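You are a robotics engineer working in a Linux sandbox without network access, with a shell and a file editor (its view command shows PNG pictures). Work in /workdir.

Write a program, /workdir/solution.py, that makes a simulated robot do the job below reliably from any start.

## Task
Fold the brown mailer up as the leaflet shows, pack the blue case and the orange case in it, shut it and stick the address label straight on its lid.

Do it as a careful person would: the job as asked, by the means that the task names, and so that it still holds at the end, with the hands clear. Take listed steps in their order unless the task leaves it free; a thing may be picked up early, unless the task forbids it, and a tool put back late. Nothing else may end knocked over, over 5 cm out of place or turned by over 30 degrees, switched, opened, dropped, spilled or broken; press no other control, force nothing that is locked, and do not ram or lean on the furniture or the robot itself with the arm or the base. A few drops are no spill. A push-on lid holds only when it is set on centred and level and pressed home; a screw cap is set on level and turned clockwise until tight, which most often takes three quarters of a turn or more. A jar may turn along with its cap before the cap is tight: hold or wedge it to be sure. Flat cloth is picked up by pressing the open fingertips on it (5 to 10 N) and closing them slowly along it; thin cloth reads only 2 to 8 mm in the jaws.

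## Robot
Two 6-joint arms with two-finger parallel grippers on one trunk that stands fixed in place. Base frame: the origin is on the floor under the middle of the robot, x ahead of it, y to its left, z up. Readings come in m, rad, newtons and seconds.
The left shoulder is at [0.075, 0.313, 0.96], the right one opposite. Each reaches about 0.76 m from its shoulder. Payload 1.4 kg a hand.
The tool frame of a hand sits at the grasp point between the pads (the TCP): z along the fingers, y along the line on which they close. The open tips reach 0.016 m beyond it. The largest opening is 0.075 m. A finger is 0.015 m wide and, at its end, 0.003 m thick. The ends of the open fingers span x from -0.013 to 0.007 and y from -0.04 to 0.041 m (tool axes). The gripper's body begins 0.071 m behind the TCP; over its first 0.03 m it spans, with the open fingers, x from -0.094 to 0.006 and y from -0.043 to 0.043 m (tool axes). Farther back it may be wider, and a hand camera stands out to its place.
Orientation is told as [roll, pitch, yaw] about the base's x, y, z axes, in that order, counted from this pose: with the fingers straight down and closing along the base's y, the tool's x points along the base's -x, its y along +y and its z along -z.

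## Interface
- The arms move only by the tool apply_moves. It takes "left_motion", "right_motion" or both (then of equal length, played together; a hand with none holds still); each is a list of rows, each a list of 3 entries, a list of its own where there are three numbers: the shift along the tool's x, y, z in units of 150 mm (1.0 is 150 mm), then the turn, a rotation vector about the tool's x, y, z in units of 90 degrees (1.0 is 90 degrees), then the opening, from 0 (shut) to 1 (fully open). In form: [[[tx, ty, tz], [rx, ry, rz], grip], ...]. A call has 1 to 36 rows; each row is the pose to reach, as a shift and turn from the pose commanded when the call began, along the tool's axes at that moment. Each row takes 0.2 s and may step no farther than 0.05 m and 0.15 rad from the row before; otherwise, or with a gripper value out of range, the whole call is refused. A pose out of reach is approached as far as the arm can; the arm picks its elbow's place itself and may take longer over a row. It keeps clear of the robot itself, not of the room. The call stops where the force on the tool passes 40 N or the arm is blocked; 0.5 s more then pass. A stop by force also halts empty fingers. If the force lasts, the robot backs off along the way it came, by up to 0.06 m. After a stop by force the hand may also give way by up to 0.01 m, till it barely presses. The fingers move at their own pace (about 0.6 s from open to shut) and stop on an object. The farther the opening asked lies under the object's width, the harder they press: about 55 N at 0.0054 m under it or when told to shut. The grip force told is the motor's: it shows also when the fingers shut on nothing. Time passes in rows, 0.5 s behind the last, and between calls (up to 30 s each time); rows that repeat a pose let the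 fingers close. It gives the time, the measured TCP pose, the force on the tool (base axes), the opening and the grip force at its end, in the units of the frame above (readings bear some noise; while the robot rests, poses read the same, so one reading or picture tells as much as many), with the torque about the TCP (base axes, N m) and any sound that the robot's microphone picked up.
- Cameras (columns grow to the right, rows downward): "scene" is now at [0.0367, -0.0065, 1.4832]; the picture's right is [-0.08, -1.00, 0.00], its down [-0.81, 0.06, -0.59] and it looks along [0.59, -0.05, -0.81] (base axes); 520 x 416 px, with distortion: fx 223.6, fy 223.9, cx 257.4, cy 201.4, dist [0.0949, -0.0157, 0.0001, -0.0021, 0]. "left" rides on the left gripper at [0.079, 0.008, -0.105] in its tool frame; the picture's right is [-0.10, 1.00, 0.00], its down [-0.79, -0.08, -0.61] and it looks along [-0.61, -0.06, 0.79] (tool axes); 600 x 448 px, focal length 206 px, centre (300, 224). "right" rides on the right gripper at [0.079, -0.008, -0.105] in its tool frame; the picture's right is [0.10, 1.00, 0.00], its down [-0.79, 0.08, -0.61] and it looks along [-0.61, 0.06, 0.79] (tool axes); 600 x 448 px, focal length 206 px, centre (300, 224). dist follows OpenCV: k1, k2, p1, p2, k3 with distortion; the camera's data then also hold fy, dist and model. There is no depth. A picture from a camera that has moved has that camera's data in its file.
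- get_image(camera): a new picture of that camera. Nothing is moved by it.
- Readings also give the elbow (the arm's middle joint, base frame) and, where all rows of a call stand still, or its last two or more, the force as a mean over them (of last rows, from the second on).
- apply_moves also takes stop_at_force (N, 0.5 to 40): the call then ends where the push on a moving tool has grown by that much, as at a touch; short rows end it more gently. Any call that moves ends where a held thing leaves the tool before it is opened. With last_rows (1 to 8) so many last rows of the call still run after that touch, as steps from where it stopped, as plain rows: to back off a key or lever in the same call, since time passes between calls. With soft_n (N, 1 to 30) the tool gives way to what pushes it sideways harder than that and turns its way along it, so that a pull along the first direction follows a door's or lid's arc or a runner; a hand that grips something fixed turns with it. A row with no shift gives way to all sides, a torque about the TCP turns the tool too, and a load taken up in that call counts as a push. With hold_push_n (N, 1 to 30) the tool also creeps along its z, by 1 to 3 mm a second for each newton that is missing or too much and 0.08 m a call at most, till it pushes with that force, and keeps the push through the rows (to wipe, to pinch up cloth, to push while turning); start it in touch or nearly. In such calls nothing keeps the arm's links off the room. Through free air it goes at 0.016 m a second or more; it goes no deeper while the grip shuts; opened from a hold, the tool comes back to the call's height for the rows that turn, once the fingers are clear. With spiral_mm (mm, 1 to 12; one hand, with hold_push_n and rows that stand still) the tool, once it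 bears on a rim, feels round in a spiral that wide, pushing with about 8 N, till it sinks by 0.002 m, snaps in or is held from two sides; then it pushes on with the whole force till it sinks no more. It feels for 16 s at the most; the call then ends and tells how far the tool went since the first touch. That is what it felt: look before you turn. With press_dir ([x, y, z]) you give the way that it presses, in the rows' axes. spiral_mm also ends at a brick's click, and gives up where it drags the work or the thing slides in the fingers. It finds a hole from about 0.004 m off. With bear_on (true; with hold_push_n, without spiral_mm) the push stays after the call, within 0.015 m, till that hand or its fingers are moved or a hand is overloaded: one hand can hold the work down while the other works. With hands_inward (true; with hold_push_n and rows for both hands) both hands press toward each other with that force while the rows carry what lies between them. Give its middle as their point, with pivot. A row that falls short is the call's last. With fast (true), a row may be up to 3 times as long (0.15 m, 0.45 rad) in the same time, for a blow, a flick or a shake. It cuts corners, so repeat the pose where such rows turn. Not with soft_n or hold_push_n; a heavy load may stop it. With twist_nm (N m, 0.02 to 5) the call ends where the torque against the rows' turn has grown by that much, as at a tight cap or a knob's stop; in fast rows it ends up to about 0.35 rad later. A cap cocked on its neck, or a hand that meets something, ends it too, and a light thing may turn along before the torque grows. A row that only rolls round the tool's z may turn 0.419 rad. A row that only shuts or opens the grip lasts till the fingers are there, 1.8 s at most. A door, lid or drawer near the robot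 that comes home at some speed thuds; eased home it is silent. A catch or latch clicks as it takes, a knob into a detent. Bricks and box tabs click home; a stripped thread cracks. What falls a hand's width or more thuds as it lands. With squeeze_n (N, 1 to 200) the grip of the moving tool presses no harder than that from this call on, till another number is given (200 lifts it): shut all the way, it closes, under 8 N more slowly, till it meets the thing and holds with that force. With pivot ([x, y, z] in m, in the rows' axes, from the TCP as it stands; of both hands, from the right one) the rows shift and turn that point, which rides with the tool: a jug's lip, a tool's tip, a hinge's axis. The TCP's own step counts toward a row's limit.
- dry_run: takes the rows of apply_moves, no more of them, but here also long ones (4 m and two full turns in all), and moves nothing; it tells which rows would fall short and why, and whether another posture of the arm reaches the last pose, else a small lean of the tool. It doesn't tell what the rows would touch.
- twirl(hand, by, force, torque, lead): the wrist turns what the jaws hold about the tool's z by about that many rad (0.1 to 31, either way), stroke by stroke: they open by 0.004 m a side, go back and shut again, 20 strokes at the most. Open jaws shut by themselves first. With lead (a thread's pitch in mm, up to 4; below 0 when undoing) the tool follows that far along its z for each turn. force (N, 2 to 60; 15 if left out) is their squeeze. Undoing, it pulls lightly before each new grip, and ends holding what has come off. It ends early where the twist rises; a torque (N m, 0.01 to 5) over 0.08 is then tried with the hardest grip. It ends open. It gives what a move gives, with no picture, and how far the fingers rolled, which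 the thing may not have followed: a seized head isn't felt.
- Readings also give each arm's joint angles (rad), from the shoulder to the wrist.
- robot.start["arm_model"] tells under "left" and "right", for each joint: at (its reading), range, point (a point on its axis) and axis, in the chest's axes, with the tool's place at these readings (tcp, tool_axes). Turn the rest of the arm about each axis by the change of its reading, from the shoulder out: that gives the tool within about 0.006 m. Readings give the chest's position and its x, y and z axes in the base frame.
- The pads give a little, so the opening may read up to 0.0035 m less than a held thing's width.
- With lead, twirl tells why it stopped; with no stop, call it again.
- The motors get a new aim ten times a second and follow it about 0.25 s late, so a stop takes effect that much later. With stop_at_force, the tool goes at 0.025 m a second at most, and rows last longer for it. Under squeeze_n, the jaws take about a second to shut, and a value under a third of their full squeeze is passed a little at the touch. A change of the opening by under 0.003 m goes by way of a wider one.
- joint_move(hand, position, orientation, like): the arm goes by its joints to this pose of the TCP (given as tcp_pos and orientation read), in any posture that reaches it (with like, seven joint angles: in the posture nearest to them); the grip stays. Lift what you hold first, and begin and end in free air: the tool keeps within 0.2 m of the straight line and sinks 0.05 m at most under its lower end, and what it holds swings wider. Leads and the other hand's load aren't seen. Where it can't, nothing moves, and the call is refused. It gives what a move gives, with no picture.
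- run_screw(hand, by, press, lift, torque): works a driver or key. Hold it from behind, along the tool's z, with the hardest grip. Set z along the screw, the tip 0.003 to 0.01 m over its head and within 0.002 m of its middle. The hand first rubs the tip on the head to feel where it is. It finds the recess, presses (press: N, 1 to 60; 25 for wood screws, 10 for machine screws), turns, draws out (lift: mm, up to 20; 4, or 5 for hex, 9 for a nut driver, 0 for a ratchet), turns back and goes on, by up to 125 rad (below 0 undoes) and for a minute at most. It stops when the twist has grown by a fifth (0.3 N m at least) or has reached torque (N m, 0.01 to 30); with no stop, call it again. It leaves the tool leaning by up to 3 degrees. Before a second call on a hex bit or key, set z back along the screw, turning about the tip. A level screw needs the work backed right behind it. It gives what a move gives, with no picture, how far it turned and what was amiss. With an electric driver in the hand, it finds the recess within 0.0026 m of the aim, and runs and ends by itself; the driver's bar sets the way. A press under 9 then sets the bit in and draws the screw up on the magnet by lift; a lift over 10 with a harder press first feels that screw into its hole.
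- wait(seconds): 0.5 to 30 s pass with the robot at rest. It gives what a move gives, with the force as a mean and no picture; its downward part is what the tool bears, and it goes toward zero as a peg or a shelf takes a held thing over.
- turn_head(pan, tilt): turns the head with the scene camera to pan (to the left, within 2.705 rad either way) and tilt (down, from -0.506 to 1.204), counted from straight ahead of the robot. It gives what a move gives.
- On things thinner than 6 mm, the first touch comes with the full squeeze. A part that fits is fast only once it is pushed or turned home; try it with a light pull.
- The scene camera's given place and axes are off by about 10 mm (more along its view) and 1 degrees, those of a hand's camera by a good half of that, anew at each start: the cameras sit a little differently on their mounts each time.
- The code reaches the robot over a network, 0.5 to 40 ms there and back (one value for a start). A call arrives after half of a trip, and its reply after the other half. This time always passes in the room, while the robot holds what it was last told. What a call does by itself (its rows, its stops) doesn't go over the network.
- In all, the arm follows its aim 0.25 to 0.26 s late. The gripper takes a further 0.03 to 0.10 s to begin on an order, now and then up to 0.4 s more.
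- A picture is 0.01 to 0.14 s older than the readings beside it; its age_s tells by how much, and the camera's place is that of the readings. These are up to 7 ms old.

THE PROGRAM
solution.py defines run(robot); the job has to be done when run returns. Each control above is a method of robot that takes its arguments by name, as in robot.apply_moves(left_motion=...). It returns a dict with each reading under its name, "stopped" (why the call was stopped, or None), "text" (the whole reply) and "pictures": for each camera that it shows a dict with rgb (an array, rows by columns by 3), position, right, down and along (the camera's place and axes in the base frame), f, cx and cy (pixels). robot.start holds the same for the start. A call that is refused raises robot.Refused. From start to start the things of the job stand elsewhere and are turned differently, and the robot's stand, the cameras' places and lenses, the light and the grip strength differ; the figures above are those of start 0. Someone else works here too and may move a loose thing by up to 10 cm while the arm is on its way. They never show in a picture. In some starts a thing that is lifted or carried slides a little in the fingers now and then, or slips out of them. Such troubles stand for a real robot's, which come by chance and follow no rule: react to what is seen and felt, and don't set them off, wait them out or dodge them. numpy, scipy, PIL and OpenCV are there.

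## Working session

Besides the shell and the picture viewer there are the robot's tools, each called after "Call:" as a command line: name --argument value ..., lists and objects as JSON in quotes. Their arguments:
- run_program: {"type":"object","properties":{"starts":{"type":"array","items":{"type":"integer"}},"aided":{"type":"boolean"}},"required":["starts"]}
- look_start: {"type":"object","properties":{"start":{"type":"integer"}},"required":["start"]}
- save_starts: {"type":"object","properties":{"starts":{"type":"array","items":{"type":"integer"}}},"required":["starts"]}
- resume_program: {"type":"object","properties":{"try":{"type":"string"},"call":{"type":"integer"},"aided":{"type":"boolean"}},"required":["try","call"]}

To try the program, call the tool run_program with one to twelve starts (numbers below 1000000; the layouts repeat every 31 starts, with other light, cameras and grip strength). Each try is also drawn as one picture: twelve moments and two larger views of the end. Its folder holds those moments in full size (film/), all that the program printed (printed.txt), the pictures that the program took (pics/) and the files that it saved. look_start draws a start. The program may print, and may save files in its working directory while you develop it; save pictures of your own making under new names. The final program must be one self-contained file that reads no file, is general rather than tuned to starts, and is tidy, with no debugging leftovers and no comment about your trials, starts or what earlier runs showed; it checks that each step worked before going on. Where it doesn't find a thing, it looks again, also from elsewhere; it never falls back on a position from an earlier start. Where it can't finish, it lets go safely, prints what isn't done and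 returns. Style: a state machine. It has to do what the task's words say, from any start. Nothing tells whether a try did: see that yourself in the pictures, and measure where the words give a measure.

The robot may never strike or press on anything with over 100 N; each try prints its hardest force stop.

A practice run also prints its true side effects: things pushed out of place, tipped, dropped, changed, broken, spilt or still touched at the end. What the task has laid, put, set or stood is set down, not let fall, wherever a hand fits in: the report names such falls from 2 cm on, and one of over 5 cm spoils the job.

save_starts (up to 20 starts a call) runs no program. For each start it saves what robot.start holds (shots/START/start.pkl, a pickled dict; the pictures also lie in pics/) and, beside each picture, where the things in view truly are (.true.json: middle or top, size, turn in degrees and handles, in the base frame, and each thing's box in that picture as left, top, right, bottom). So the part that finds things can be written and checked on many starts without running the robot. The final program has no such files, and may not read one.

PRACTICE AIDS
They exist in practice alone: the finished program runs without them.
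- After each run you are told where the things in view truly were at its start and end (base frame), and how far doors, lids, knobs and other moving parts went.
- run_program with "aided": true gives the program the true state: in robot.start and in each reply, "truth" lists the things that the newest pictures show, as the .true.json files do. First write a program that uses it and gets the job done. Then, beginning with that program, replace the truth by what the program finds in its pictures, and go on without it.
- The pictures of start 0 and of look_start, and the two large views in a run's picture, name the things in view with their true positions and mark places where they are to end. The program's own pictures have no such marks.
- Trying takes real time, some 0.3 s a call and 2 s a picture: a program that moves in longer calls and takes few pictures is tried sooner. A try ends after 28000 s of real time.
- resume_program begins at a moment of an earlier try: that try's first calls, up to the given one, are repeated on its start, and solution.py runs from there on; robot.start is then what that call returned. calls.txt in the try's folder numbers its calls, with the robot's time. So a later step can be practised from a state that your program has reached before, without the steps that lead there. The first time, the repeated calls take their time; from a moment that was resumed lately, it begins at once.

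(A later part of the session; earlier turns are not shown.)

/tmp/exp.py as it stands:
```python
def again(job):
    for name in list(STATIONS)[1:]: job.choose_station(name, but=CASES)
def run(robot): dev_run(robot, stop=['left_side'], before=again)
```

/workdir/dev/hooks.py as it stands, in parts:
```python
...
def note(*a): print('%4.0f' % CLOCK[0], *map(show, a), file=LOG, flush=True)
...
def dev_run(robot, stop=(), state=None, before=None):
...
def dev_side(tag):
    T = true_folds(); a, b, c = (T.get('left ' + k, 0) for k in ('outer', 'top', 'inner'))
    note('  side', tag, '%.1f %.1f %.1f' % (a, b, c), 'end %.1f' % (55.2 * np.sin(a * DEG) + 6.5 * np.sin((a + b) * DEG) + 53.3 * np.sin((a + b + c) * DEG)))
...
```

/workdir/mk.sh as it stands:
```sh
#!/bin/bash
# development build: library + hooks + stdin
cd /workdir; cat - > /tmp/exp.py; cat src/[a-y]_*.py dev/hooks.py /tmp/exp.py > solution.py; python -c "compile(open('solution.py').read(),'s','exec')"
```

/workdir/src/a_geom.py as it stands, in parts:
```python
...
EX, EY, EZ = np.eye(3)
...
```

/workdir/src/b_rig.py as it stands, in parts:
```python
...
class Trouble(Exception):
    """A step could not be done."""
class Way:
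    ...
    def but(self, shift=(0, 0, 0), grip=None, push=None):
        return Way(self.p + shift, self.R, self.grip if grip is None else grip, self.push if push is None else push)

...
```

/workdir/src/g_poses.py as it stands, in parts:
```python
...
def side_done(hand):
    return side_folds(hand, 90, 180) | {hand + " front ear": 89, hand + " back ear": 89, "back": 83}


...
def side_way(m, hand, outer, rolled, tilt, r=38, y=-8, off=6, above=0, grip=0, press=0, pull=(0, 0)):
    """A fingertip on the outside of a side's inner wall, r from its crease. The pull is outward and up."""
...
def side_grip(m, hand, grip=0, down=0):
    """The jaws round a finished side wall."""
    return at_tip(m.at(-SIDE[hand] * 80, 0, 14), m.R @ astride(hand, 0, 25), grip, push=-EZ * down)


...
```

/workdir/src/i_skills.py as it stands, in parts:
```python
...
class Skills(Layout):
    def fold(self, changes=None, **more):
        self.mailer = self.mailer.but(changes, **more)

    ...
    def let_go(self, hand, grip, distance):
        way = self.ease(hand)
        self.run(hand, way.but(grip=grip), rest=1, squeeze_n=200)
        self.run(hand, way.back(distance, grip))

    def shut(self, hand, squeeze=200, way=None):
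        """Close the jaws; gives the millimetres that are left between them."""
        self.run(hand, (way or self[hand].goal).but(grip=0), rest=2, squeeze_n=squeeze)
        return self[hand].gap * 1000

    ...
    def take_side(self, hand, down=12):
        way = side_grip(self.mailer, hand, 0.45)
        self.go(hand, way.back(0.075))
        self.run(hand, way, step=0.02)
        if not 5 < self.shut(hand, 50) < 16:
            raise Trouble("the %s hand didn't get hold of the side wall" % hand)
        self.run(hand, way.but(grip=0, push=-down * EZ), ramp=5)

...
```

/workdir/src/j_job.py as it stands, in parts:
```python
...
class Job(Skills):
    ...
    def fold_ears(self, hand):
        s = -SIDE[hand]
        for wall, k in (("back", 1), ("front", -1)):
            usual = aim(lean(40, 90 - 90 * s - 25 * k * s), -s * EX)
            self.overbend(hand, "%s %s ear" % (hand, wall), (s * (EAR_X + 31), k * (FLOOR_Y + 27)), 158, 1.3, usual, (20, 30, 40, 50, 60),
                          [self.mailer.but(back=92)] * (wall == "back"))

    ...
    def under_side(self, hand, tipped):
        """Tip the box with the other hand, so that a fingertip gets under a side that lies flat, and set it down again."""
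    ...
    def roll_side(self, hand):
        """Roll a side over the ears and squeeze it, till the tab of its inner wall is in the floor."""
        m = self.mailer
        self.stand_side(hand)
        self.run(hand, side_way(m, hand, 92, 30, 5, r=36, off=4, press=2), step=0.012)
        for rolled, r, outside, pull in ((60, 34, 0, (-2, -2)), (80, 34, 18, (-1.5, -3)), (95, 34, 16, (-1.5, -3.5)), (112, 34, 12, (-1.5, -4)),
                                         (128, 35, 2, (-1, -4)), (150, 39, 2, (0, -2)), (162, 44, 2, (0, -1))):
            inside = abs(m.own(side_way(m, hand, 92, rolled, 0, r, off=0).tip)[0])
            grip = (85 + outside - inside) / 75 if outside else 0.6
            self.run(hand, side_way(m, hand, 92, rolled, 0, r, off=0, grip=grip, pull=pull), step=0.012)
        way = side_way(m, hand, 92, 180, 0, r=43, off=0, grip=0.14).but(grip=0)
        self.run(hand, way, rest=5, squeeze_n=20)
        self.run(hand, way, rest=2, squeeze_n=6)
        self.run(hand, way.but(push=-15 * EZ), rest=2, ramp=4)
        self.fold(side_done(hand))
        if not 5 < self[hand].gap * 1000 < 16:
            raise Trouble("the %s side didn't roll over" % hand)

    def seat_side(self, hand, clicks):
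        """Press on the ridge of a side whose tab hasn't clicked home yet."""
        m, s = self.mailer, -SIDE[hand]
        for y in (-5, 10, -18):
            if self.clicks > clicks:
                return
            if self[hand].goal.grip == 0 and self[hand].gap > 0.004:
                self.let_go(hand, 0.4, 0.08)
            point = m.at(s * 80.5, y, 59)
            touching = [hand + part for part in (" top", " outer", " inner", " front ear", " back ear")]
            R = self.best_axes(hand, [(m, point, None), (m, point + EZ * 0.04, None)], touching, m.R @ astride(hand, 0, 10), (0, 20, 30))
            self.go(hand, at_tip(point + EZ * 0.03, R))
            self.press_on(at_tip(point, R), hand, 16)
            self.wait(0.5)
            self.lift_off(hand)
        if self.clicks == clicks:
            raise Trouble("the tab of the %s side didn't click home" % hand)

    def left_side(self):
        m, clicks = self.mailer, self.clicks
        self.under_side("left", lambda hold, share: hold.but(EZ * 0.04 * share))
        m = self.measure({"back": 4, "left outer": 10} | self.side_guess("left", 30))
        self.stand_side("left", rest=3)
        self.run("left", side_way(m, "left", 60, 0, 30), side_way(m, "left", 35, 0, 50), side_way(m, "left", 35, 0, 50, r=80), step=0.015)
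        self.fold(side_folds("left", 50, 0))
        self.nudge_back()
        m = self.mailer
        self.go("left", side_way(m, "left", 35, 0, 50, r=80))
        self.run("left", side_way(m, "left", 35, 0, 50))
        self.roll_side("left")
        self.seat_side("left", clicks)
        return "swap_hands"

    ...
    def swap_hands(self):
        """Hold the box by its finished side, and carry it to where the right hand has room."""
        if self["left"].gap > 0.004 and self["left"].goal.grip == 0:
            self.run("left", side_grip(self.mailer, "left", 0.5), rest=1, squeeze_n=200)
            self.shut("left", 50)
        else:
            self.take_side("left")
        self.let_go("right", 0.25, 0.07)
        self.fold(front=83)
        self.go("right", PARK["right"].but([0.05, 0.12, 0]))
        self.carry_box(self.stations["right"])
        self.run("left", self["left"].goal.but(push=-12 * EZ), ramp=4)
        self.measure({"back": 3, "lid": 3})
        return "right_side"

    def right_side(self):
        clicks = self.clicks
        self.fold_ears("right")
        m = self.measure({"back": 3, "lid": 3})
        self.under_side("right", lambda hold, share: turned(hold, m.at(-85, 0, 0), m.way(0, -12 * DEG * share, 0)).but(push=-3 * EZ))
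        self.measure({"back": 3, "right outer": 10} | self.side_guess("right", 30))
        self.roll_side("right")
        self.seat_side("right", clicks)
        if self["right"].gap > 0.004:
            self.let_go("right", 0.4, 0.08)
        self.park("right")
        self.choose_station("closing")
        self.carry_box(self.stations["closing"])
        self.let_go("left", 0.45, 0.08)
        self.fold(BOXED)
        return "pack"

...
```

```bash
cd /workdir && ./l 13
```

```text
/workdir/runs/087_start13
 180 resumed /workdir/runs/086_start13/at_pinch_side.pkl
 180 station handover <x 435 y 50 yaw -63> room 10
 180 station raising <x 425 y 40 yaw -66> room 22
 180 station creasing <x 385 y 133 yaw -150> room 22
 180 station left <x 432 y -10 yaw -73> room 22
 180 station right <x 440 y 120 yaw -85> room 22
 180 station closing <x 430 y 60 yaw -90> room 22
 180 STATE pinch_side #0 at <x 450 yaw 296 y 15>  cpu 4
 180 axes right floor room 12 off 6
 186   fit n177/0.94 m -6 -1 1 1d
 189   .press_on r(42 -12 -1) lag(2 -2 -4) g0.2  | m -6 -1 -0 1d
 191   .touch_end l(-191 -26 5) lag(-4 -2 -1) g41.5  | m -6 -1 -0 1d
 192   .touch_end l(-174 -23 5) lag(4 1 0) g41.6  | m -6 -1 -0 1d
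 192   side touch [  3.1 -23.2   1.4] 0.0 -0.1 0.1 end -0.0
 194   .scoop_side l(-173 -23 11) lag(2 1 1) g41.9  | m -6 -1 -0 1d
 195   .scoop_side l(-171 -23 28) lag(1 1 2) g42.0 li 5 lo 6 lt 5 | m -6 -1 -0 1d
 195   side up 6.2 5.4 4.9 end 22.4
 196   .scoop_side l(-190 -25 13) lag(-3 -1 -1) g41.5 li 1 lo 0 lt 1 | m -6 -1 -0 1d
 196   side off 0.3 1.0 1.1 end 2.7
 197   .touch_end l(-190 -27 6) lag(-3 -3 -1) g41.4  | m -6 -1 -0 1d
 198   .touch_end l(-174 -23 7) lag(5 1 0) g41.8  | m -6 -1 -0 1d
 198   side touch [  3.4 -22.6   1.6] 0.0 0.5 0.6 end 1.1
 200   .scoop_side l(-173 -23 14) lag(2 1 1) g42.1 lo 3 | m -6 -1 -0 1d
 202   .scoop_side l(-154 -22 68) lag(3 2 1) g42.0 li 11 lo 22 lt 12 | m -6 -1 -0 1d
 202   side up 21.9 12.5 11.4 end 62.5
 204   .scoop_side l(-188 -25 30) lag(-3 -1 -1) g41.4 li 1 lo 6 lt 1 | m -6 -1 -0 1d
 204   side off 6.3 1.0 1.1 end 14.7
 206   .scoop_side l(-179 -24 8) lag(2 -0 -1) g26.6  | m -5 -0 -0 0d
 206   side in 4.0 -0.3 -0.2 end 7.5
 208   .scoop_side l(-175 -25 26) lag(-6 -1 -7) g22.8  | m -5 -0 -0 0d
 208   side under 8.6 2.7 2.2 end 22.0
 210    >> stopped in row 2 (left hand): the held thing left the tool; the commanded pose is now the measured one
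 210   .scoop_side l(-178 -25 21) lag(2 0 4) g3.7 li 9 lt 8 | m -5 -1 -0 0d
 212   .shut l(-177 -25 22) lag(2 0 5) g3.7  | m -5 -1 -0 0d
 213   .ease r(41 -10 4) lag(1 0 1) g0.2  | m -5 -1 -0 0d
 214   .lift_off r(40 -8 31) lag(-0 2 -2) g0.2  | m -5 -1 1 0d
 214 STATE take_front #21 at <x 450 yaw 296 y 16> li 9 lo 5 lt 8 cpu 4
 221   .take_front l(-224 -20 100) lag(0 2 -0) g2.0 li -2 lt -2 | m -48 5 75 1d t20
 223   fit n224/0.92 m -8 -1 -1 -0d t21 roll 2() pitch -19() back 1(0) lo 5(6) li -0(-1)
 224   .take_front r(67 -98 110) lag(2 1 -7) g67.0  | m -8 -1 -0 1d t21
 224   fit n219/0.94 m -7 -1 -0 1d t21 roll 1() pitch -19() back 2(0) lo 6(6) li -1(-1)
 226   .take_front r(43 -64 95) lag(1 -0 -6) g67.0  | m -7 -1 -0 1d t21
 227   .take_front r(43 -62 95) lag(1 2 -5) g11.8  | m -8 -2 -3 -0d t21
 228   .shut r(43 -61 97) lag(0 3 -4) g2.2 front 5 li -5 lo 13 | m -9 -3 -7 1d t21
 229   .ease l(-183 -19 97) lag(0 1 -3) g2.0  | m -9 -3 -8 1d t21
 230   .let_go l(-184 -23 97) lag(-0 -3 -3) g44.8 li -1 lo 6 | m -9 -3 -8 1d t21
 231   .let_go l(-223 -17 106) lag(0 1 3) g44.8 back 4 | m -9 -3 -8 1d t21
 231 STATE raise_floor #33 at <x 434 y 54 yaw -63 roll 1 pitch -19 back 2> back 4 front 5 lo 6 cpu 5
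 232   .hold_front r(48 -77 53) lag(2 2 -1) g2.2 back 7 front 10 | m -5 -20 -49 1d t16
 232   fit n222/0.87 m -6 0 -1 0d t16 pitch -16() roll -1() front 8(10) back 11(7)
 232 grasp [46.5 12.6 29.4]
 232 axes left back room 12 off 19
 238   .go l(-14 85 43) lag(-1 -3 0) g0.0 lid 6 | m -6 -0 -1 0d t16
 239   .raise_floo l(-13 86 18) lag(-0 -2 1) g0.0 r(47 -47 44) lag(-2 4 3) g2.2  | m -1 13 -9 -2d t14
 242   .press_on l(-15 85 3) lag(-2 -3 -0) g0.0 back 18 lid 1 | m -1 13 -13 -3d t18
 242   fit n161/0.82 m -6 -3 1 1d t18 plate 18() front 3(9) lid 0(1)
 242 grasp [45.2 15.6 29.7]
 243   .hold_front r(46 -49 60) lag(1 -5 -8) g1.9 back 27 | m -7 1 8 1d t27
 244   .hold_front r(45 -10 96) lag(0 -3 -5) g1.9 back 55 front 8 | m -7 13 13 2d t55
 246   .hold_front r(46 32 112) lag(0 -2 -3) g1.9 back 78 lbe -5 ro 3 | m -8 16 8 t78
 247   .ease l(-24 73 7) lag(-1 -0 4) g0.0  | m -8 -2 2 t78
 248   .lift_off l(-24 73 24) lag(-1 -0 1) g0.0 back 73 | m -6 13 3 t76
 252 STATE crease_back #45 at <x 431 y 44 yaw -66 plate 82 front 3 lid 0> back 72 front 7 lbe -5 lo 5 cpu 5
 257   .hold_front r(-50 -45 117) lag(4 1 -7) g1.9 back 68 front 11 lid 5 | m -46 -40 6 t73
 258   .hold_front r(44 43 112) lag(-1 -2 -4) g1.9 front 15 lid 2 | m -2 5 -7 t71
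 259   .hold_front r(44 60 115) lag(-1 1 -1) g1.9 back 77 | m -3 12 3 t79
 260   .hold_front r(42 88 114) lag(-3 3 3) g2.4 back 93 | m -3 19 1 t93
 261   .hold_front r(42 113 107) lag(-3 6 7) g2.2 back 107 front 11 lo 2 | m -4 21 0 t107
 262   .hold_front r(41 128 81) lag(-5 2 -5) g2.2 back 136 front -6 ro -1 | m -5 3 -7 t136
 263   .hold_front r(40 141 72) lag(-5 -0 2) g2.2 front -3 lid 8 | m -4 0 -1 t146
 269   .hold_front r(45 68 117) lag(-0 -1 -5) g2.2 back 97 front 0 lid 1 | m 1 -37 21 t98
 273   .hold_front r(66 183 94) lag(-1 -2 -3) g2.2 back 70 | m 15 87 -15 77d t49
 276   .hold_front r(42 -42 17) lag(-3 7 -1) g2.2 front 90 | m -9 -9 -46 0d
 276   fit n208/0.89 m -5 -3 -0 0d back 71(70) lid -1(0) front 90(90)
 276 grasp [46.6 15.1 30.4]
 276 STATE left_ears #57 at <x 441 y -3 yaw -73 front 90 back 71 lid -1> back 70 front 90 lbe -5 cpu 5
 278   .hold_front r(48 -51 15) lag(1 -2 -1) g2.2  | m -5 -3 -0 0d
 278 axes left left back ear room 8 off 19
 285   .go l(-105 81 20) lag(-2 2 -0) g0.0 lbe 2 | m -6 -3 -0 0d
 286   .overbend l(-109 49 31) lag(1 0 1) g0.0 lbe 20 | m -6 -3 -0 0d
 287   .follow l(-103 36 32) lag(-2 0 -2) g0.0 lbe 40 | m -6 -3 1 0d
 288   .follow l(-87 32 39) lag(-1 3 2) g0.0 back 88 lbe 78 | m -6 -3 -0 0d
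 289   .follow l(-70 35 39) lag(0 5 2) g0.0 back 81 lbe 124 | m -6 -3 -0 0d
 290   .follow l(-60 39 37) lag(1 4 2) g0.0 back 75 lbe 140 | m -6 -3 -0 0d
 290   .follow l(-53 44 35) lag(0 2 2) g0.0 back 67 lbe 151 | m -5 -3 -0 0d
 291   .follow l(-52 42 34) lag(1 0 1) g0.0  | m -5 -3 -0 0d
 296   .overbend l(-116 21 56) lag(-1 1 1) g0.0 lbe 84 | m -5 -3 -0 0d
 296 axes left left front ear room 10 off 34
 302   .overbend l(-109 -39 28) lag(1 -1 -0) g0.0 lfe 28 | m -6 -3 -0 0d
 303   .follow l(-102 -30 27) lag(-2 -6 -0) g0.0 lfe 47 | m -5 -2 -0 0d
 304   .follow l(-85 -20 27) lag(1 -2 -0) g0.0 lfe 89 | m -5 -2 -0 0d
 305   .follow l(-67 -18 30) lag(3 1 3) g0.0 lfe 118 | m -5 -2 -0 0d
 305   .follow l(-58 -21 29) lag(2 3 1) g0.0 lfe 133 | m -5 -2 -0 0d
 306   .follow l(-55 -31 25) lag(-2 -0 -3) g0.0 lfe 150 | m -5 -2 -0 0d
 307   .follow l(-55 -32 27) lag(-1 -1 -1) g0.0  | m -5 -2 -0 0d
 312   .overbend l(-110 -13 53) lag(-0 2 -1) g0.0 lfe 86 | m -5 -2 -0 0d
 312   fit n159/0.76 m -5 -3 -0 0d back 67(66) lid -1(0)
 312 STATE left_side #79 at <x 441 y -3 yaw -73 front 92 back 67 lid -1> back 66 front 92 lbe 84 lfe 86 lo 4 cpu 7
 312 HALT
```

```bash
cd /workdir && tail -3 runs/087_start13/calls.txt; ./mk.sh <<'E'
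def run(robot): dev_run(robot)
E
```

```text
166 309.4 s wait
167 311.5 s apply_moves
168 311.5 s get_image
```

Call:
resume_program --try "087_start13" --call 168 --aided true

```text
start 13: the program ran to its end; ended at 384 s after 43 calls; force stops 0; side effects: pin mailer front is still touched; picture: runs/088_start13/film.png
truly, at the start (base frame, m): brown mailer middle [0.431, -0.007, 0.741], turned -88.0 degrees; blue case middle [0.578, 0.268, 0.748], turned 11.0 degrees; brown mailer inside top [0.435, -0.006, 0.743], turned -88.0 degrees; orange case middle [0.593, 0.175, 0.748], turned 90.0 degrees; address label middle [0.512, -0.339, 0.815], turned -79.0 degrees; brown mailer right front ear middle [0.359, -0.11, 0.741], turned to -0.0 degrees (shut 90.0, open 0.0); brown mailer right outer wall middle [0.434, -0.118, 0.741], turned to -0.0 degrees (shut 90.0, open 0.0); brown mailer front wall middle [0.354, -0.009, 0.741], turned to 0.0 degrees (shut 90.0, open 0.0); brown mailer right wall top middle [0.435, -0.148, 0.741], turned to -0.0 degrees (shut 90.0, open 0.0); brown mailer left front ear middle [0.352, 0.092, 0.741], turned to -0.0 degrees (shut 90.0, open 0.0); brown mailer right inner wall middle [0.436, -0.178, 0.741], turned to -0.0 degrees (shut 90.0, open 0.0); brown mailer left inner wall middle [0.426, 0.165, 0.741], turned to -0.0 degrees (shut 90.0, open 0.0); brown mailer left wall top middle [0.427, 0.135, 0.741], turned to -0.0 degrees (shut 90.0, open 0.0); brown mailer left outer wall middle [0.428, 0.104, 0.741], turned to -0.0 degrees (shut 90.0, open 0.0); brown mailer right back ear middle [0.51, -0.106, 0.741], turned to 0.0 degrees (shut 90.0, open 0.0); brown mailer back wall middle [0.508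, -0.004, 0.741], turned to -0.0 degrees (shut 90.0, open 0.0)
truly, at the end (base frame, m): brown mailer middle [0.445, 0.005, 0.741], turned -73.0 degrees; blue case middle [0.6, 0.302, 0.748], turned -89.0 degrees; brown mailer inside top [0.449, 0.006, 0.743], turned -73.0 degrees; orange case middle [0.515, 0.334, 0.748], turned 147.0 degrees; address label middle [0.512, -0.339, 0.815], turned -79.0 degrees; brown mailer left inner wall middle [0.417, 0.097, 0.803], turned to 64.0 degrees (shut 90.0, open 0.0); brown mailer right front ear middle [0.428, -0.107, 0.768], turned to 0.6 degrees (shut 90.0, open 0.0); brown mailer front wall middle [0.398, -0.01, 0.769], turned to 89.9 degrees (shut 90.0, open 0.0); brown mailer left wall top middle [0.41, 0.119, 0.786], turned to 38.0 degrees (shut 90.0, open 0.0); brown mailer left front ear middle [0.394, 0.074, 0.768], turned to 85.7 degrees (shut 90.0, open 0.0); brown mailer right outer wall middle [0.478, -0.101, 0.742], turned to 0.1 degrees (shut 90.0, open 0.0); brown mailer left outer wall middle [0.415, 0.102, 0.762], turned to 48.8 degrees (shut 90.0, open 0.0); brown mailer left back ear middle [0.454, 0.093, 0.772], turned to 84.3 degrees (shut 90.0, open 0.0); brown mailer left lid wing middle [0.486, 0.113, 0.843], turned to 1.4 degrees (shut 90.0, open 0.0); brown mailer right wall top middle [0.487, -0.131, 0.742], turned to 0.8 degrees (shut 90.0, open 0.0); brown mailer right back ear middle [0.528, -0.076, 0.767], turned to 0.2 degrees (shut 90.0, open 0.0)
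truly, parts that move: brown mailer right front ear turns from 90 (shut) to 0 (open) degrees: -0 at the start, -0 to 0.7 on the way, 0.6 at the end; brown mailer right outer wall turns from 90 (shut) to 0 (open) degrees: -0 at the start, -1.9 to 2.6 on the way, 0.1 at the end; brown mailer front wall turns from 90 (shut) to 0 (open) degrees: 0 at the start, -6.1 to 91.6 on the way, 89.9 at the end; brown mailer right wall top turns from 90 (shut) to 0 (open) degrees: -0 at the start, -0.1 to 1 on the way, 0.8 at the end; brown mailer left front ear turns from 90 (shut) to 0 (open) degrees: -0 at the start, -1.3 to 151.7 on the way, 85.7 at the end; brown mailer right inner wall turns from 90 (shut) to 0 (open) degrees: -0 at the start, -0 to 0.7 on the way, 0.6 at the end; brown mailer left inner wall turns from 90 (shut) to 0 (open) degrees: -0 at the start, -5.3 to 112 on the way, 64 at the end; brown mailer left wall top turns from 90 (shut) to 0 (open) degrees: -0 at the start, -3.9 to 73.9 on the way, 38 at the end
```

```bash
cd /workdir && ./l 13
```

```text
/workdir/runs/088_start13
 312 resumed /workdir/runs/087_start13/at_left_side.pkl
 312 STATE left_side #79 at <x 441 y -3 yaw -73 front 92 back 67 lid -1> front 92 lbe 84 lfe 86 lo 4 cpu 1
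 316   .go l(-221 -17 20) lag(0 3 0) g0.1 back 66 | m -6 -2 -0 0d
 317   .ease r(45 -48 18) lag(-2 1 1) g2.3  | m -6 -0 1 0d
 318   .under_side r(45 -45 56) lag(-2 5 -0) g2.3 front 68 | m -5 1 20 0d t22
 320   .under_side l(-180 -18 13) lag(1 2 -0) g0.1  | m -5 1 20 0d t22
 322   .under_side l(-170 -8 48) lag(3 -0 3) g0.1 r(48 -43 15) lag(1 6 -2) g2.3 front 90 li 8 lo 23 lt 8 | m -7 6 -0 0d
 322   fit n191/0.78 m -6 -3 -0 1d back 68(67) lo 21(23) li 4(8)
 325   .stand_side l(-84 -8 102) lag(4 0 1) g0.1 lbe 88 lfe 89 lo 86 | m -6 -3 -0 1d
 328   .left_side l(-204 -8 78) lag(-0 -0 1) g0.1 lfe 86 li 1 lo 41 lt 1 | m -6 -3 -0 1d
 328 axes left left wing room 11 off 30
 335   .go l(-89 102 74) lag(-1 -2 0) g0.1 lbe 84 | m -6 -3 -0 1d
 337   .nudge_back l(-88 55 91) lag(-0 0 -1) g0.1  | m -6 -3 -0 1d
 339   .nudge_back l(-138 90 80) lag(-0 -1 -2) g0.1 back 78 | m -6 -3 -0 1d
 344   .left_side l(-169 -7 52) lag(0 1 -0) g0.1  | m -6 -3 -0 1d
 347   .stand_side l(-83 -7 102) lag(4 1 1) g0.1 lbe 89 lfe 89 lo 88 | m -6 -3 -0 1d
 348   .roll_side l(-64 -7 97) lag(1 1 1) g0.1 li 13 lt 18 | m -6 -3 -0 1d
 349   .roll_side l(-63 -8 82) lag(8 -0 2) g44.6 lt 52 | m -6 -3 -0 1d
 350   .roll_side l(-64 -7 68) lag(9 1 1) g59.7 li 29 lt 56 | m -6 -3 -0 1d
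 351   .roll_side l(-63 -8 55) lag(9 0 -3) g58.6 li 43 lt 59 | m -6 -3 -0 1d
 352   .roll_side l(-62 -9 44) lag(8 -1 -4) g52.7 li 46 lt 71 | m -6 -3 -0 1d
 354   .roll_side l(-65 -9 32) lag(2 -1 -6) g39.7 li 63 lt 74 | m -6 -3 -0 1d
 354   .roll_side l(-69 -7 26) lag(2 1 1) g30.2 lbe 93 li 80 lt 71 | m -6 -3 -0 1d
 356   .roll_side l(-72 -6 16) lag(2 2 1) g26.4 lbe 89 li 94 lt 68 | m -6 -3 -0 1d
 358   .roll_side l(-79 -5 14) lag(1 3 1) g8.5 li 112 | m -6 -3 -0 1d
 359   .roll_side l(-79 -5 14) lag(1 3 1) g8.5  | m -6 -3 -0 1d
 360   .roll_side l(-81 -7 13) lag(-1 1 -0) g8.5  | m -6 -3 -0 1d
 362   .ease l(-78 -5 14) lag(2 3 1) g8.5  | m -6 -3 -0 1d
 363   .let_go l(-78 -4 15) lag(3 4 1) g29.9 li 105 lt 61 | m -6 -3 -0 1d
 364   .let_go l(-81 -42 84) lag(-1 -0 -2) g29.7 lbe 84 lfe 86 li 64 lo 51 lt 38 | m -6 -3 -0 1d
 364 axes left left top room 12 off 11
 368   .press_on l(-80 -6 62) lag(1 -1 3) g0.0 lbe 88 li 76 lo 49 lt 43 | m -6 -3 -0 1d
 370   .ease l(-78 -4 63) lag(3 1 4) g0.0  | m -6 -3 -0 1d
 371   .lift_off l(-79 -4 89) lag(1 1 -0) g0.0 lbe 84 li 64 lt 38 | m -6 -3 -0 1d
 371 axes left left top room 12 off 20
 375   .press_on l(-78 8 62) lag(2 -2 3) g0.0 lbe 91 li 76 lt 44 | m -6 -3 -0 1d
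 377   .ease l(-75 11 64) lag(5 1 5) g0.0 lbe 97 lo 52 | m -6 -3 -0 1d
 378   .lift_off l(-77 10 89) lag(3 -0 -0) g0.0 lbe 84 li 64 lt 38 | m -6 -3 -0 1d
 378 axes left left top room 12 off 11
 381   .press_on l(-81 -18 62) lag(-1 0 3) g0.0 li 76 lo 48 lt 44 | m -6 -3 -0 1d
 384   .ease l(-80 -16 63) lag(1 2 4) g0.0  | m -6 -3 -0 1d
 384   .lift_off l(-80 -17 88) lag(0 1 -1) g0.0 li 64 lt 38 | m -6 -3 -0 1d
 384 FAIL Trouble("the tab of the left side didn't click home") [('left_side', 1887), ('seat_side', 1873)] back 78 front 90 lbe 84 lfe 86 li 64 lo 49 lt 38
```

```bash
cd /workdir && for r in 059 060 061 062; do echo == $r; ls runs/${r}_start13; cat runs/${r}_start13/log.txt 2>/dev/null | cut -c1-200 | tail -32; done
```

```text
== 059
calls.txt
film
film.png
log.txt
nudged.pkl
pics
printed.txt
rolled.pkl
side.pkl
solution.py
   tight goal left orange case 3
   CHECK left orange case -5 at [-196.  -32.   19.]
under l tip [-185.   -22.2   16.9] lag [-2.1  2.7  4.7] F [-4. -1.  4.] g0 back 67 front 67 lbe 86 lfe 87 lo 1.8 | m 1 -1 1 z21 t24
down l tip [-171.    -9.8   46.4] lag [ 2.2 -1.6  1.3] F [-0. -0. -2.] g0 back 68 front 90 lbe 86 lfe 87 li 7.6 lo 23 lt 9 | m 3 6 0 
side up l tip [-81.7  -7.1 102.6] lag [5.1 0.8 0.8] F [-1. -1. -0.] g0 back 68 front 90 lbe 87 lfe 89 li 6.5 lo 85 lt 7.3 | m 3 6 0 
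released l tip [-204.1   -7.3   78.1] lag [-0.4  0.6  1.4] F [ 0. -0. -1.] g0 back 68 front 90 lbe 86 lfe 87 lo 41 | m 3 6 0 
picked left wing left gap 9 (1, 'left wing') own lean 60 az 179 cam -74
nudged l tip [-87.3  51.6  90. ] lag [ 0.7 -1.8 -2.4] F [-0.  1. -0.] g0 back 91 front 90 lbe 86 lo 40 lw 3.6 | m 0 0 0 
left it l tip [-138.2   90.    82.1] lag [-0.2 -0.5 -0.5] F [ 1. -0.  0.] g0 back 81 front 90 lbe 86 lo 40 | m 0 0 0 
kept nudged t 229.3
side up l tip [-64.   -5.6  97. ] lag [0.9 2.2 0.6] F [-4. -2.  1.] g0 front 90 lbe 90 lfe 90 li 13 lo 90 lt 17 | m 0 0 0 
side 60 l tip [-41.3  -6.9  81.2] lag [7.1 1.2 1. ] F [-1. -0.  2.] g45 front 90 lbe 90 lfe 90 li 14 lo 90 lt 51 | m 0 0 0 
side 80 l tip [-35.2  -5.8  67.7] lag [ 7.7  2.2 -0.9] F [2. 1. 1.] g60 back 81 front 90 lbe 89 lfe 89 li 12 lo 88 lt 72 | m 0 0 0 
side 95 l tip [-33.8  -6.7  57.1] lag [ 8.1  1.4 -2.1] F [0. 1. 2.] g59 back 82 front 90 lbe 90 lfe 89 li 14 lo 90 lt 81 | m 0 0 0 
side 112 l tip [-37.1  -8.1  46.4] lag [ 6.6  0.1 -2. ] F [1. 1. 3.] g53 back 82 front 90 lbe 90 lfe 89 li 23 lo 90 lt 85 | m 0 0 0 
side 128 l tip [-46.2  -8.5  36.3] lag [ 2.  -0.5 -2.5] F [-1.  0.  3.] g39 back 83 front 90 lbe 91 lfe 90 li 40 lo 90 lt 88 | m 0 0 0 
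side 150 l tip [-58.7  -7.   29. ] lag [-1.7  0.9  0.3] F [3. 1. 1.] g29 back 83 front 90 lbe 90 lfe 90 li 59 lo 90 lt 88 | m 0 0 0 
side 168 l tip [-67.6  -7.7  26.4] lag [-0.5  0.3  2.6] F [-0. -1.  6.] g19 back 83 front 90 lbe 90 lfe 90 li 77 lo 90 lt 87 | m 0 0 0 
shut l tip [-68.   -7.6  26.3] lag [1.6 0.3 5.7] F [ 1. -2. 11.] g18 back 83 front 90 lbe 90 lfe 90 li 80 lo 90 lt 84 | m 0 0 0 
seen l tip [-68.   -7.6  26.3] lag [1.6 0.3 5.7] F [ 1. -2. 11.] g18 back 83 front 90 lbe 90 lfe 90 li 80 lo 90 lt 84 | m 0 0 0 
kept rolled t 246.3
dragged l tip [-72.5  -8.8  26.2] lag [-0.8 -0.7  5.7] F [-4. -3. 19.] g14 back 83 front 90 lbe 90 lfe 90 li 97 lo 90 lt 74 | m 0 0 0 
opened l tip [-58.8  -4.1  27.7] lag [1.1 3.6 6.9] F [ 1. -0.  2.] g37 back 83 front 89 lbe 89 lfe 89 li 85 lo 88 lt 67 | m 0 0 0 
kept side t 250.3
== 060
calls.txt
film
film.png
log.txt
pics
printed.txt
side.pkl
solution.py
open l tip [-60.   -7.5  26.1] lag [2.8 0.5 0.3] F [-0. -0.  1.] g27.2/1 back 83 front 90 lbe 89 lfe 89 li 69 lo 88 lt 84 | m 0 0 0 
deep l tip [-60.2  -5.7  16.3] lag [1.  2.1 3.9] F [ 0. -0.  2.] g27.2/2 back 83 front 90 lbe 91 lfe 90 li 73 lo 90 lt 88 | m 0 0 0 
squeeze 8 l tip [-66.3  -4.7  16. ] lag [4.4 3.  5.9] F [ 1. -0.  3.] g21.8/6 back 83 front 90 lbe 90 lfe 91 li 87 lo 90 lt 79 | m 0 0 0 
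squeeze 14 l tip [-76.9  -4.6  16.6] lag [-0.7  3.2  6. ] F [ 0. -1.  4.] g11.1/9 back 83 front 90 lbe 90 lfe 90 li 111 lo 90 lt 69 | m 0 0 0 
squeeze 22 l tip [-76.6  -5.1  16.7] lag [0.1 2.7 6. ] F [-2. -2.  4.] g10.2/22 back 83 front 90 lbe 90 lfe 90 li 111 lo 90 lt 69 | m 0 0 0 
squeeze 35 l tip [-76.   -5.2  16.9] lag [0.7 2.6 6.2] F [-3. -2.  4.] g9.7/32 back 83 front 90 lbe 90 lfe 90 li 112 lo 90 lt 68 | m 0 0 0 
squeeze 50 l tip [-75.7  -4.7  16.8] lag [1.1 3.1 6. ] F [-5. -4.  6.] g9.5/52 back 83 front 90 lbe 90 lfe 90 li 112 lo 90 lt 68 | m 0 0 0 
squeeze 15 l tip [-75.6  -4.7  16.7] lag [1.1 3.1 6. ] F [-4. -3.  3.] g9.7/18 back 83 front 89 lbe 90 lfe 90 li 112 lo 90 lt 68 | m 0 1 0 
squeeze 6 l tip [-75.2  -4.8  16.7] lag [1.1 3.  6. ] F [-2. -1.  3.] g10.4/7 back 83 front 90 lbe 90 lfe 90 li 112 lo 90 lt 68 | m 0 1 0 
   >> heard: click
dragged l tip [-76.8  -8.5   5. ] lag [-0.5 -0.4 -5.6] F [-0.  1. 12.] g10.3/7 back 83 front 89 lbe 90 lfe 90 li 99 lo 90 lt 81 | m 0 1 0 
opened l tip [-60.7  -3.9   9.8] lag [2.3 3.9 0.3] F [ 1.  0. -1.] g37.2/0 back 83 front 89 lbe 89 lfe 89 li 99 lo 90 lt 80 | m 0 1 0 
kept side t 266.4
== 061
box.pkl
calls.txt
ears.pkl
film
film.png
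log.txt
pics
printed.txt
solution.py
ear 30 r tip [106.2 -46.8  30.9] lag [-3.6 -4.6  1.3] F [ 1. -3.  1.] g0.1/40 back 83 front 83 lbe 90 li 100 lo 90 lt 81 rbe 90 rfe 29 | m 0 1 1 
ear 0 f[1.1 0.5 1.8] r tip [ 98.8 -37.7  31.8] lag [-1.8 -8.7  0.7] F [ 1. -5.  1.] g0.1/40 back 83 front 83 lbe 90 li 100 lo 90 lt 81 rbe 90 rfe 51 | m 0 1 1 
ear 1 f[0.8 0.4 1.6] r tip [ 85.2 -19.3  32.3] lag [-0.7  2.   0.6] F [ 1. -1.  0.] g0.1/40 front 83 lbe 90 li 100 lo 90 lt 81 rbe 90 rfe 89 | m 0 1 1 
ear 2 f[0.6 0.1 1.2] r tip [ 67.8 -23.2  31.1] lag [-1.8 -0.5 -0.6] F [1. 1. 1.] g0.1/40 back 83 front 83 lbe 90 li 100 lo 90 lt 81 rbe 90 rfe 120 | m 0 1 1 
ear 3 f[ 0.5 -0.2  0.9] r tip [ 59.5 -29.5  29.3] lag [-0.6 -1.5 -1.8] F [ 0.  2. -1.] g0.1/40 back 83 front 83 lbe 90 li 100 lo 90 lt 81 rbe 90 rfe 139 | m 0 1 1 
ear 4 f[ 0.1 -0.1  0.7] r tip [ 51.1 -35.5  31.8] lag [-2.3 -0.3  1.5] F [ 1. -1. -1.] g0.1/41 back 83 front 82 lbe 90 li 100 lo 90 lt 81 rbe 90 rfe 154 | m 0 1 1 
ear 5 f[-0.2 -0.1  0.6] r tip [ 51.7 -35.2  31.7] lag [-1.8  0.1  1.5] F [1. 1. 1.] g0.1/40 back 83 front 82 lbe 90 li 100 lo 90 lt 81 rbe 90 rfe 153 | m 0 1 1 
held r tip [ 51.7 -35.3  31.8] lag [-1.8 -0.   1.6] F [ 1.  0. -1.] g0.1/41 back 83 front 82 lbe 90 li 100 lo 90 lt 81 rbe 90 rfe 153 | m 0 1 1 
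released r tip [112.7 -19.   54. ] lag [-1.6 -0.1 -0.3] F [-0. -1.  0.] g0.1/40 back 83 front 82 lbe 90 li 100 lo 90 lt 81 rbe 90 rfe 88 | m 0 1 1 
kept ears t 319.1
   tight goal right feeder -27
   CHECK right feeder -9 at [196. -15.  19.]
   >> stopped in row 3 (right hand): the force on the tool passed its limit at 40 N (the readings are from after the stop); the commanded pose is now the measured one
under r tip [189.6   1.9  28.3] lag [0. 0. 0.] F [-0.  0.  0.] g0.1/0 back 83 front 82 lbe 89 li 100 lo 90 lt 81 rfe 88 ri -3.2 ro -6.2 rt -3.7 | m -2 0 -1 z12 t8
down r tip [170.9  -8.   49.5] lag [-2.2  0.1  4.3] F [ 1.  1. -1.] g0.1/0 back 83 front 82 lbe 89 li 100 lo 90 lt 81 rbe 90 rfe 88 | m 1 2 -1 
side up r tip [ 54.9 -10.1  91.9] lag [-9.7 -2.  -4.4] F [ 0. -1.  0.] g0.1/0 back 83 front 82 lbe 90 li 100 lo 90 lt 81 rbe 90 rfe 88 | m 1 2 0 
side 60 r tip [ 37.4 -13.1  71.7] lag [-10.7  -4.5  -8.3] F [ 1. -1. -1.] g44.9/0 back 83 front 82 lbe 90 li 100 lo 90 lt 81 rbe 90 rfe 88 | m 1 2 0 
side 80 r tip [ 38.8 -17.8  54.1] lag [ -4.4  -8.8 -13.7] F [0. 0. 0.] g59.7/0 back 83 front 82 lbe 90 li 100 lo 90 lt 81 rbe 90 rfe 88 | m 1 2 0 
side 95 r tip [ 38.7 -19.4  42.8] lag [ -3.5 -10.2 -15.4] F [-0. -0.  0.] g58.7/0 back 83 front 82 lbe 90 li 100 lo 90 lt 81 rbe 90 rfe 88 | m 1 2 0 
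side 112 r tip [ 41.6 -21.4  30.2] lag [ -2.6 -12.4 -17.1] F [-0.  0.  2.] g52.7/0 back 83 front 82 lbe 90 li 100 lo 90 lt 81 rbe 90 rfe 88 | m 1 2 0  HANDS 16
side 128 r tip [ 47.8 -23.9  19.9] lag [  0.3 -14.9 -17.6] F [0. 0. 0.] g39.7/0 back 83 front 82 lbe 90 li 100 lo 90 lt 81 rbe 90 rfe 88 | m 1 2 0  HANDS 13
   CHECK right other arm -9 at [ 70. -15.  40.]
side 150 r tip [ 60.4 -13.3  16.4] lag [ 4.8 -5.  -7.7] F [ 1. -1.  0.] g31.5/0 back 83 front 82 lbe 90 li 100 lo 90 lt 81 rbe 90 rfe 88 | m 1 2 0  HANDS 3
   CHECK right other arm -7 at [ 73. -15.  31.]
side 162 r tip [64.5 -9.  11.7] lag [ 3.2 -1.  -3.8] F [ 0. -0.  1.] g25.9/0 back 83 front 82 lbe 90 li 100 lo 90 lt 81 rbe 90 rfe 88 | m 1 2 0  HANDS 5
   CHECK right other arm 1 at [ 80. -15.  28.]
shut r tip [ 79.4 -10.1  11.2] lag [-0.6 -1.9 -2.6] F [1. 0. 0.] g2.6/21 back 83 front 82 lbe 90 li 99 lo 90 lt 81 rbe 90 rfe 92 | m 2 3 0 z2 t1 HANDS 14
   CHECK right other arm 2 at [ 80. -15.  28.]
   CHECK right other arm 2 at [ 80. -15.  28.]
dragged r tip [ 79.5 -13.3   4.2] lag [-0.2 -4.9 -9.4] F [-0.  1. 12.] g3.2/8 back 83 front 84 lbe 89 li 100 lo 90 lt 81 rbe 90 rfe 92 | m 2 3 0  HANDS 15
done r tip [ 81.1 -13.3   4.4] lag [-0.2 -4.9 -9.4] F [-0.  1. 12.] g3.2/8 back 83 front 84 lbe 89 li 100 lo 90 lt 81 rbe 90 rfe 92 | m 2 3 0  HANDS 15
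kept box t 343.8
== 062
box.pkl
calls.txt
film
film.png
free.pkl
log.txt
pics
printed.txt
solution.py
under r tip [179.   -8.1  12.3] lag [ 0.1 -0.  -1.8] F [ 0. -0.  0.] g0.2/40 back 83 front 82 lbe 89 li 100 lo 90 lt 81 rfe 88 | m -3 -2 0 z17 t11
down r tip [171.3  -9.2  47. ] lag [-1.8 -1.2  1.9] F [ 1. -0. -0.] g0.2/40 back 83 front 82 lbe 90 li 99 lo 90 lt 81 rbe 90 rfe 88 ri 7.9 ro 18 rt 9 | m 1 -0 -1 z3 t2
side up r tip [66.6 -7.1 97.2] lag [1.6 0.8 0.8] F [ 4. -2.  0.] g0.2/40 back 83 front 82 lbe 89 li 100 lo 90 lt 81 rbe 92 rfe 92 ri 12 ro 91 rt 15 | m 1 -0 -1 z2 t1
side 60 r tip [43.2 -8.  79.9] lag [-5.2  0.2  0.1] F [ 2. -1.  2.] g44.9/0 back 83 front 82 lbe 89 li 100 lo 90 lt 81 rbe 99 rfe 98 ri 14 ro 91 rt 54 | m 1 -0 -1 z1 t1
side 80 r tip [36.8 -7.3 64.1] lag [-6.2  0.8 -4.3] F [0. 1. 2.] g59.8/0 back 83 front 82 lbe 89 li 100 lo 90 lt 81 rbe 94 rfe 94 ri 12 ro 91 rt 78 | m 1 -0 -1 
side 95 r tip [36.9 -8.8 54.4] lag [-5.3 -0.6 -4.2] F [1. 1. 3.] g58.6/0 back 83 front 82 lbe 89 li 100 lo 90 lt 81 rbe 92 rfe 92 ri 17 ro 90 rt 86 | m 1 -0 -1 
side 112 r tip [38.2 -9.7 44.2] lag [-6.  -1.6 -3.9] F [1. 1. 3.] g52.3/0 back 83 front 82 lbe 89 li 100 lo 90 lt 80 rbe 91 rfe 92 ri 30 ro 90 rt 86 | m 1 -0 -1 
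side 128 r tip [ 44.4 -11.3  32.9] lag [-3.  -3.2 -5.3] F [ 1. -0.  2.] g39.7/1 back 83 front 82 lbe 89 li 100 lo 90 lt 80 rbe 90 rfe 92 ri 48 ro 90 rt 86 | m 1 -0 -1 
side 150 r tip [56.2 -8.5 25.2] lag [ 0.  -0.6  0.8] F [-1.  0.  2.] g30.1/1 back 83 front 82 lbe 89 li 100 lo 90 lt 80 rbe 91 rfe 92 ri 65 ro 90 rt 86 | m 0 0 -1 
side 162 r tip [61.7 -6.4 17.4] lag [0.3 1.4 1.7] F [-1.  0.  2.] g25.6/0 back 83 front 82 lbe 89 li 100 lo 90 lt 81 rbe 89 rfe 90 ri 76 ro 89 rt 86 | m 0 0 -1 
shut r tip [76.  -6.2 17.9] lag [0.4 1.6 4.3] F [-1. -0. -0.] g8.9/32 back 83 front 82 lbe 89 li 100 lo 90 lt 81 rbe 89 rfe 89 ri 108 ro 90 rt 72 | m 0 0 -1 
dragged r tip [77.9 -8.9 13.8] lag [ 2.1 -0.8  0.5] F [ 1. -0. 16.] g8.9/31 back 83 front 82 lbe 89 li 100 lo 90 lt 81 rbe 90 rfe 90 ri 108 ro 90 rt 72 | m 0 0 -1 
done r tip [82.3 -8.9 13.9] lag [ 2.1 -0.8  0.5] F [ 1. -0. 16.] g8.9/31 back 83 front 82 lbe 89 li 100 lo 90 lt 81 rbe 90 rfe 90 ri 108 ro 90 rt 72 | m 0 0 -1 
kept box t 347.0
off r tip [ 81.  -45.2  82.7] lag [ 0.8  0.3 -1.4] F [-1.  1.  0.] g29.8/0 back 83 front 82 lbe 89 lfe 89 li 100 lo 90 lt 81 rfe 89 ri 107 ro 90 rt 72 | m 0 0 0 
free lbe 89 lfe 89 li 99 lo 90 lt 80 | m 0 1 0 
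kept free t 361.2
```

```bash
cd /workdir && python - <<'E'
p='src/j_job.py'; s=open(p).read()
a=s.index('        way = side_way(m, hand, 92, 180, 0, r=43, off=0, grip=0.14).but(grip=0)')
b=s.index('    def left_side(self):')
s=s[:a]+'''        self.fold(side_done(hand))

    def seat_side(self, hand):
        """Squeeze a rolled side lightly and stroke it downward, till the tab of its inner wall clicks into the floor."""
        way, clicks = side_grip(self.mailer, hand).but(EZ * 0.002), self.clicks
        for squeeze in (9, 12, 9, 15, 7):
            self.run(hand, way, rest=7, squeeze_n=squeeze, step=0.005)
            note('grip', self.reply[hand + '_grip_force']); dev_side('shut')  #DEV
            if not 5 < self[hand].gap * 1000 < 16:
                raise Trouble("the %s side didn't roll over" % hand)
            self.run(hand, way.but(push=-1.6 * squeeze * EZ), way.but(-EZ * 0.01, push=-1.6 * squeeze * EZ), ramp=4, step=0.003, rest=2)
            note('grip', self.reply[hand + '_grip_force']); dev_side('down')  #DEV
            self.run(hand, way.but(-EZ * 0.008), ramp=8)
            self.run(hand, way.but(-EZ * 0.008, grip=0.2), rest=1, squeeze_n=200)
            self.run(hand, way.but(grip=0.2), step=0.005)
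            if self.clicks > clicks:
                return
        raise Trouble("the tab of the %s side didn't click home" % hand)

'''+s[b:]
s=s.replace('''        m, clicks = self.mailer, self.clicks
        self.under_side("left"''','''        self.under_side("left"''').replace('self.seat_side("left", clicks)','self.seat_side("left")')
s=s.replace('''        clicks = self.clicks
        self.fold_ears("right")''','''        self.fold_ears("right")''').replace('self.seat_side("right", clicks)','self.seat_side("right")')
s=s.replace('''        if self["left"].gap > 0.004 and self["left"].goal.grip == 0:
            self.run("left", side_grip(self.mailer, "left", 0.5), rest=1, squeeze_n=200)
            self.shut("left", 50)
        else:
            self.take_side("left")
''','''        self.shut("left", 50, side_grip(self.mailer, "left"))
''')
s=s.replace('''        if self["right"].gap > 0.004:
            self.let_go("right", 0.4, 0.08)
''','''        self.let_go("right", 0.4, 0.08)
''')
open(p,'w').write(s)
E
./mk.sh <<'E'
def run(robot): dev_run(robot)
E
```

```text
(no output)
```

Call:
resume_program --try "087_start13" --call 168 --aided true

```text
start 13: the program ran to its end; ended at 397 s after 47 calls; force stops 0; side effects: pin mailer front is still touched; pin mailer left side is still touched; pin mailer left inner is still touched; picture: runs/089_start13/film.png
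truly, at the start (base frame, m): brown mailer middle [0.431, -0.007, 0.741], turned -88.0 degrees; blue case middle [0.578, 0.268, 0.748], turned 11.0 degrees; brown mailer inside top [0.435, -0.006, 0.743], turned -88.0 degrees; orange case middle [0.593, 0.175, 0.748], turned 90.0 degrees; address label middle [0.512, -0.339, 0.815], turned -79.0 degrees; brown mailer right front ear middle [0.359, -0.11, 0.741], turned to -0.0 degrees (shut 90.0, open 0.0); brown mailer right outer wall middle [0.434, -0.118, 0.741], turned to -0.0 degrees (shut 90.0, open 0.0); brown mailer front wall middle [0.354, -0.009, 0.741], turned to 0.0 degrees (shut 90.0, open 0.0); brown mailer right wall top middle [0.435, -0.148, 0.741], turned to -0.0 degrees (shut 90.0, open 0.0); brown mailer left front ear middle [0.352, 0.092, 0.741], turned to -0.0 degrees (shut 90.0, open 0.0); brown mailer right inner wall middle [0.436, -0.178, 0.741], turned to -0.0 degrees (shut 90.0, open 0.0); brown mailer left inner wall middle [0.426, 0.165, 0.741], turned to -0.0 degrees (shut 90.0, open 0.0); brown mailer left wall top middle [0.427, 0.135, 0.741], turned to -0.0 degrees (shut 90.0, open 0.0); brown mailer left outer wall middle [0.428, 0.104, 0.741], turned to -0.0 degrees (shut 90.0, open 0.0); brown mailer right back ear middle [0.51, -0.106, 0.741], turned to 0.0 degrees (shut 90.0, open 0.0); brown mailer back wall middle [0.508, -0.004, 0.741], turned to -0.0 degrees (shut 90.0, open 0.0)
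truly, at the end (base frame, m): brown mailer middle [0.446, 0.005, 0.742], turned -73.0 degrees; blue case middle [0.6, 0.302, 0.748], turned -89.0 degrees; brown mailer inside top [0.45, 0.006, 0.743], turned -73.0 degrees; orange case middle [0.515, 0.334, 0.748], turned 147.0 degrees; brown mailer left inner wall middle [0.424, 0.075, 0.773], turned to 109.5 degrees (shut 90.0, open 0.0); brown mailer left outer wall middle [0.421, 0.085, 0.769], turned to 89.6 degrees (shut 90.0, open 0.0); brown mailer left front ear middle [0.395, 0.073, 0.768], turned to 89.4 degrees (shut 90.0, open 0.0); brown mailer left wall top middle [0.422, 0.082, 0.798], turned to 63.0 degrees (shut 90.0, open 0.0); brown mailer left back ear middle [0.454, 0.091, 0.771], turned to 89.4 degrees (shut 90.0, open 0.0); brown mailer right front ear middle [0.429, -0.107, 0.767], turned to 0.6 degrees (shut 90.0, open 0.0); brown mailer front wall middle [0.398, -0.01, 0.769], turned to 89.9 degrees (shut 90.0, open 0.0); brown mailer right outer wall middle [0.479, -0.101, 0.742], turned to 0.6 degrees (shut 90.0, open 0.0); brown mailer back wall middle [0.498, 0.021, 0.769], turned to 79.9 degrees (shut 90.0, open 0.0); brown mailer left lid wing middle [0.483, 0.112, 0.843], turned to 1.4 degrees (shut 90.0, open 0.0); brown mailer right wall top middle [0.488, -0.131, 0.742], turned to 0.8 degrees (shut 90.0, open 0.0); brown mailer right back ear middle [0.527, -0.076, 0.767], turned to 0.2 degrees (shut 90.0, open 0.0)
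truly, parts that move: brown mailer right front ear turns from 90 (shut) to 0 (open) degrees: -0 at the start, -0 to 0.6 on the way, 0.6 at the end; brown mailer right outer wall turns from 90 (shut) to 0 (open) degrees: -0 at the start, -0 to 0.6 on the way, 0.6 at the end; brown mailer front wall turns from 90 (shut) to 0 (open) degrees: 0 at the start, 0 to 91.6 on the way, 89.9 at the end; brown mailer right wall top turns from 90 (shut) to 0 (open) degrees: -0 at the start, -0 to 0.9 on the way, 0.8 at the end; brown mailer left front ear turns from 90 (shut) to 0 (open) degrees: -0 at the start, -0 to 90.1 on the way, 89.4 at the end; brown mailer right inner wall turns from 90 (shut) to 0 (open) degrees: -0 at the start, -0 to 0.7 on the way, 0.6 at the end; brown mailer left inner wall turns from 90 (shut) to 0 (open) degrees: -0 at the start, -0.8 to 115.9 on the way, 109.5 at the end; brown mailer left wall top turns from 90 (shut) to 0 (open) degrees: -0 at the start, -1 to 76.8 on the way, 63 at the end
```

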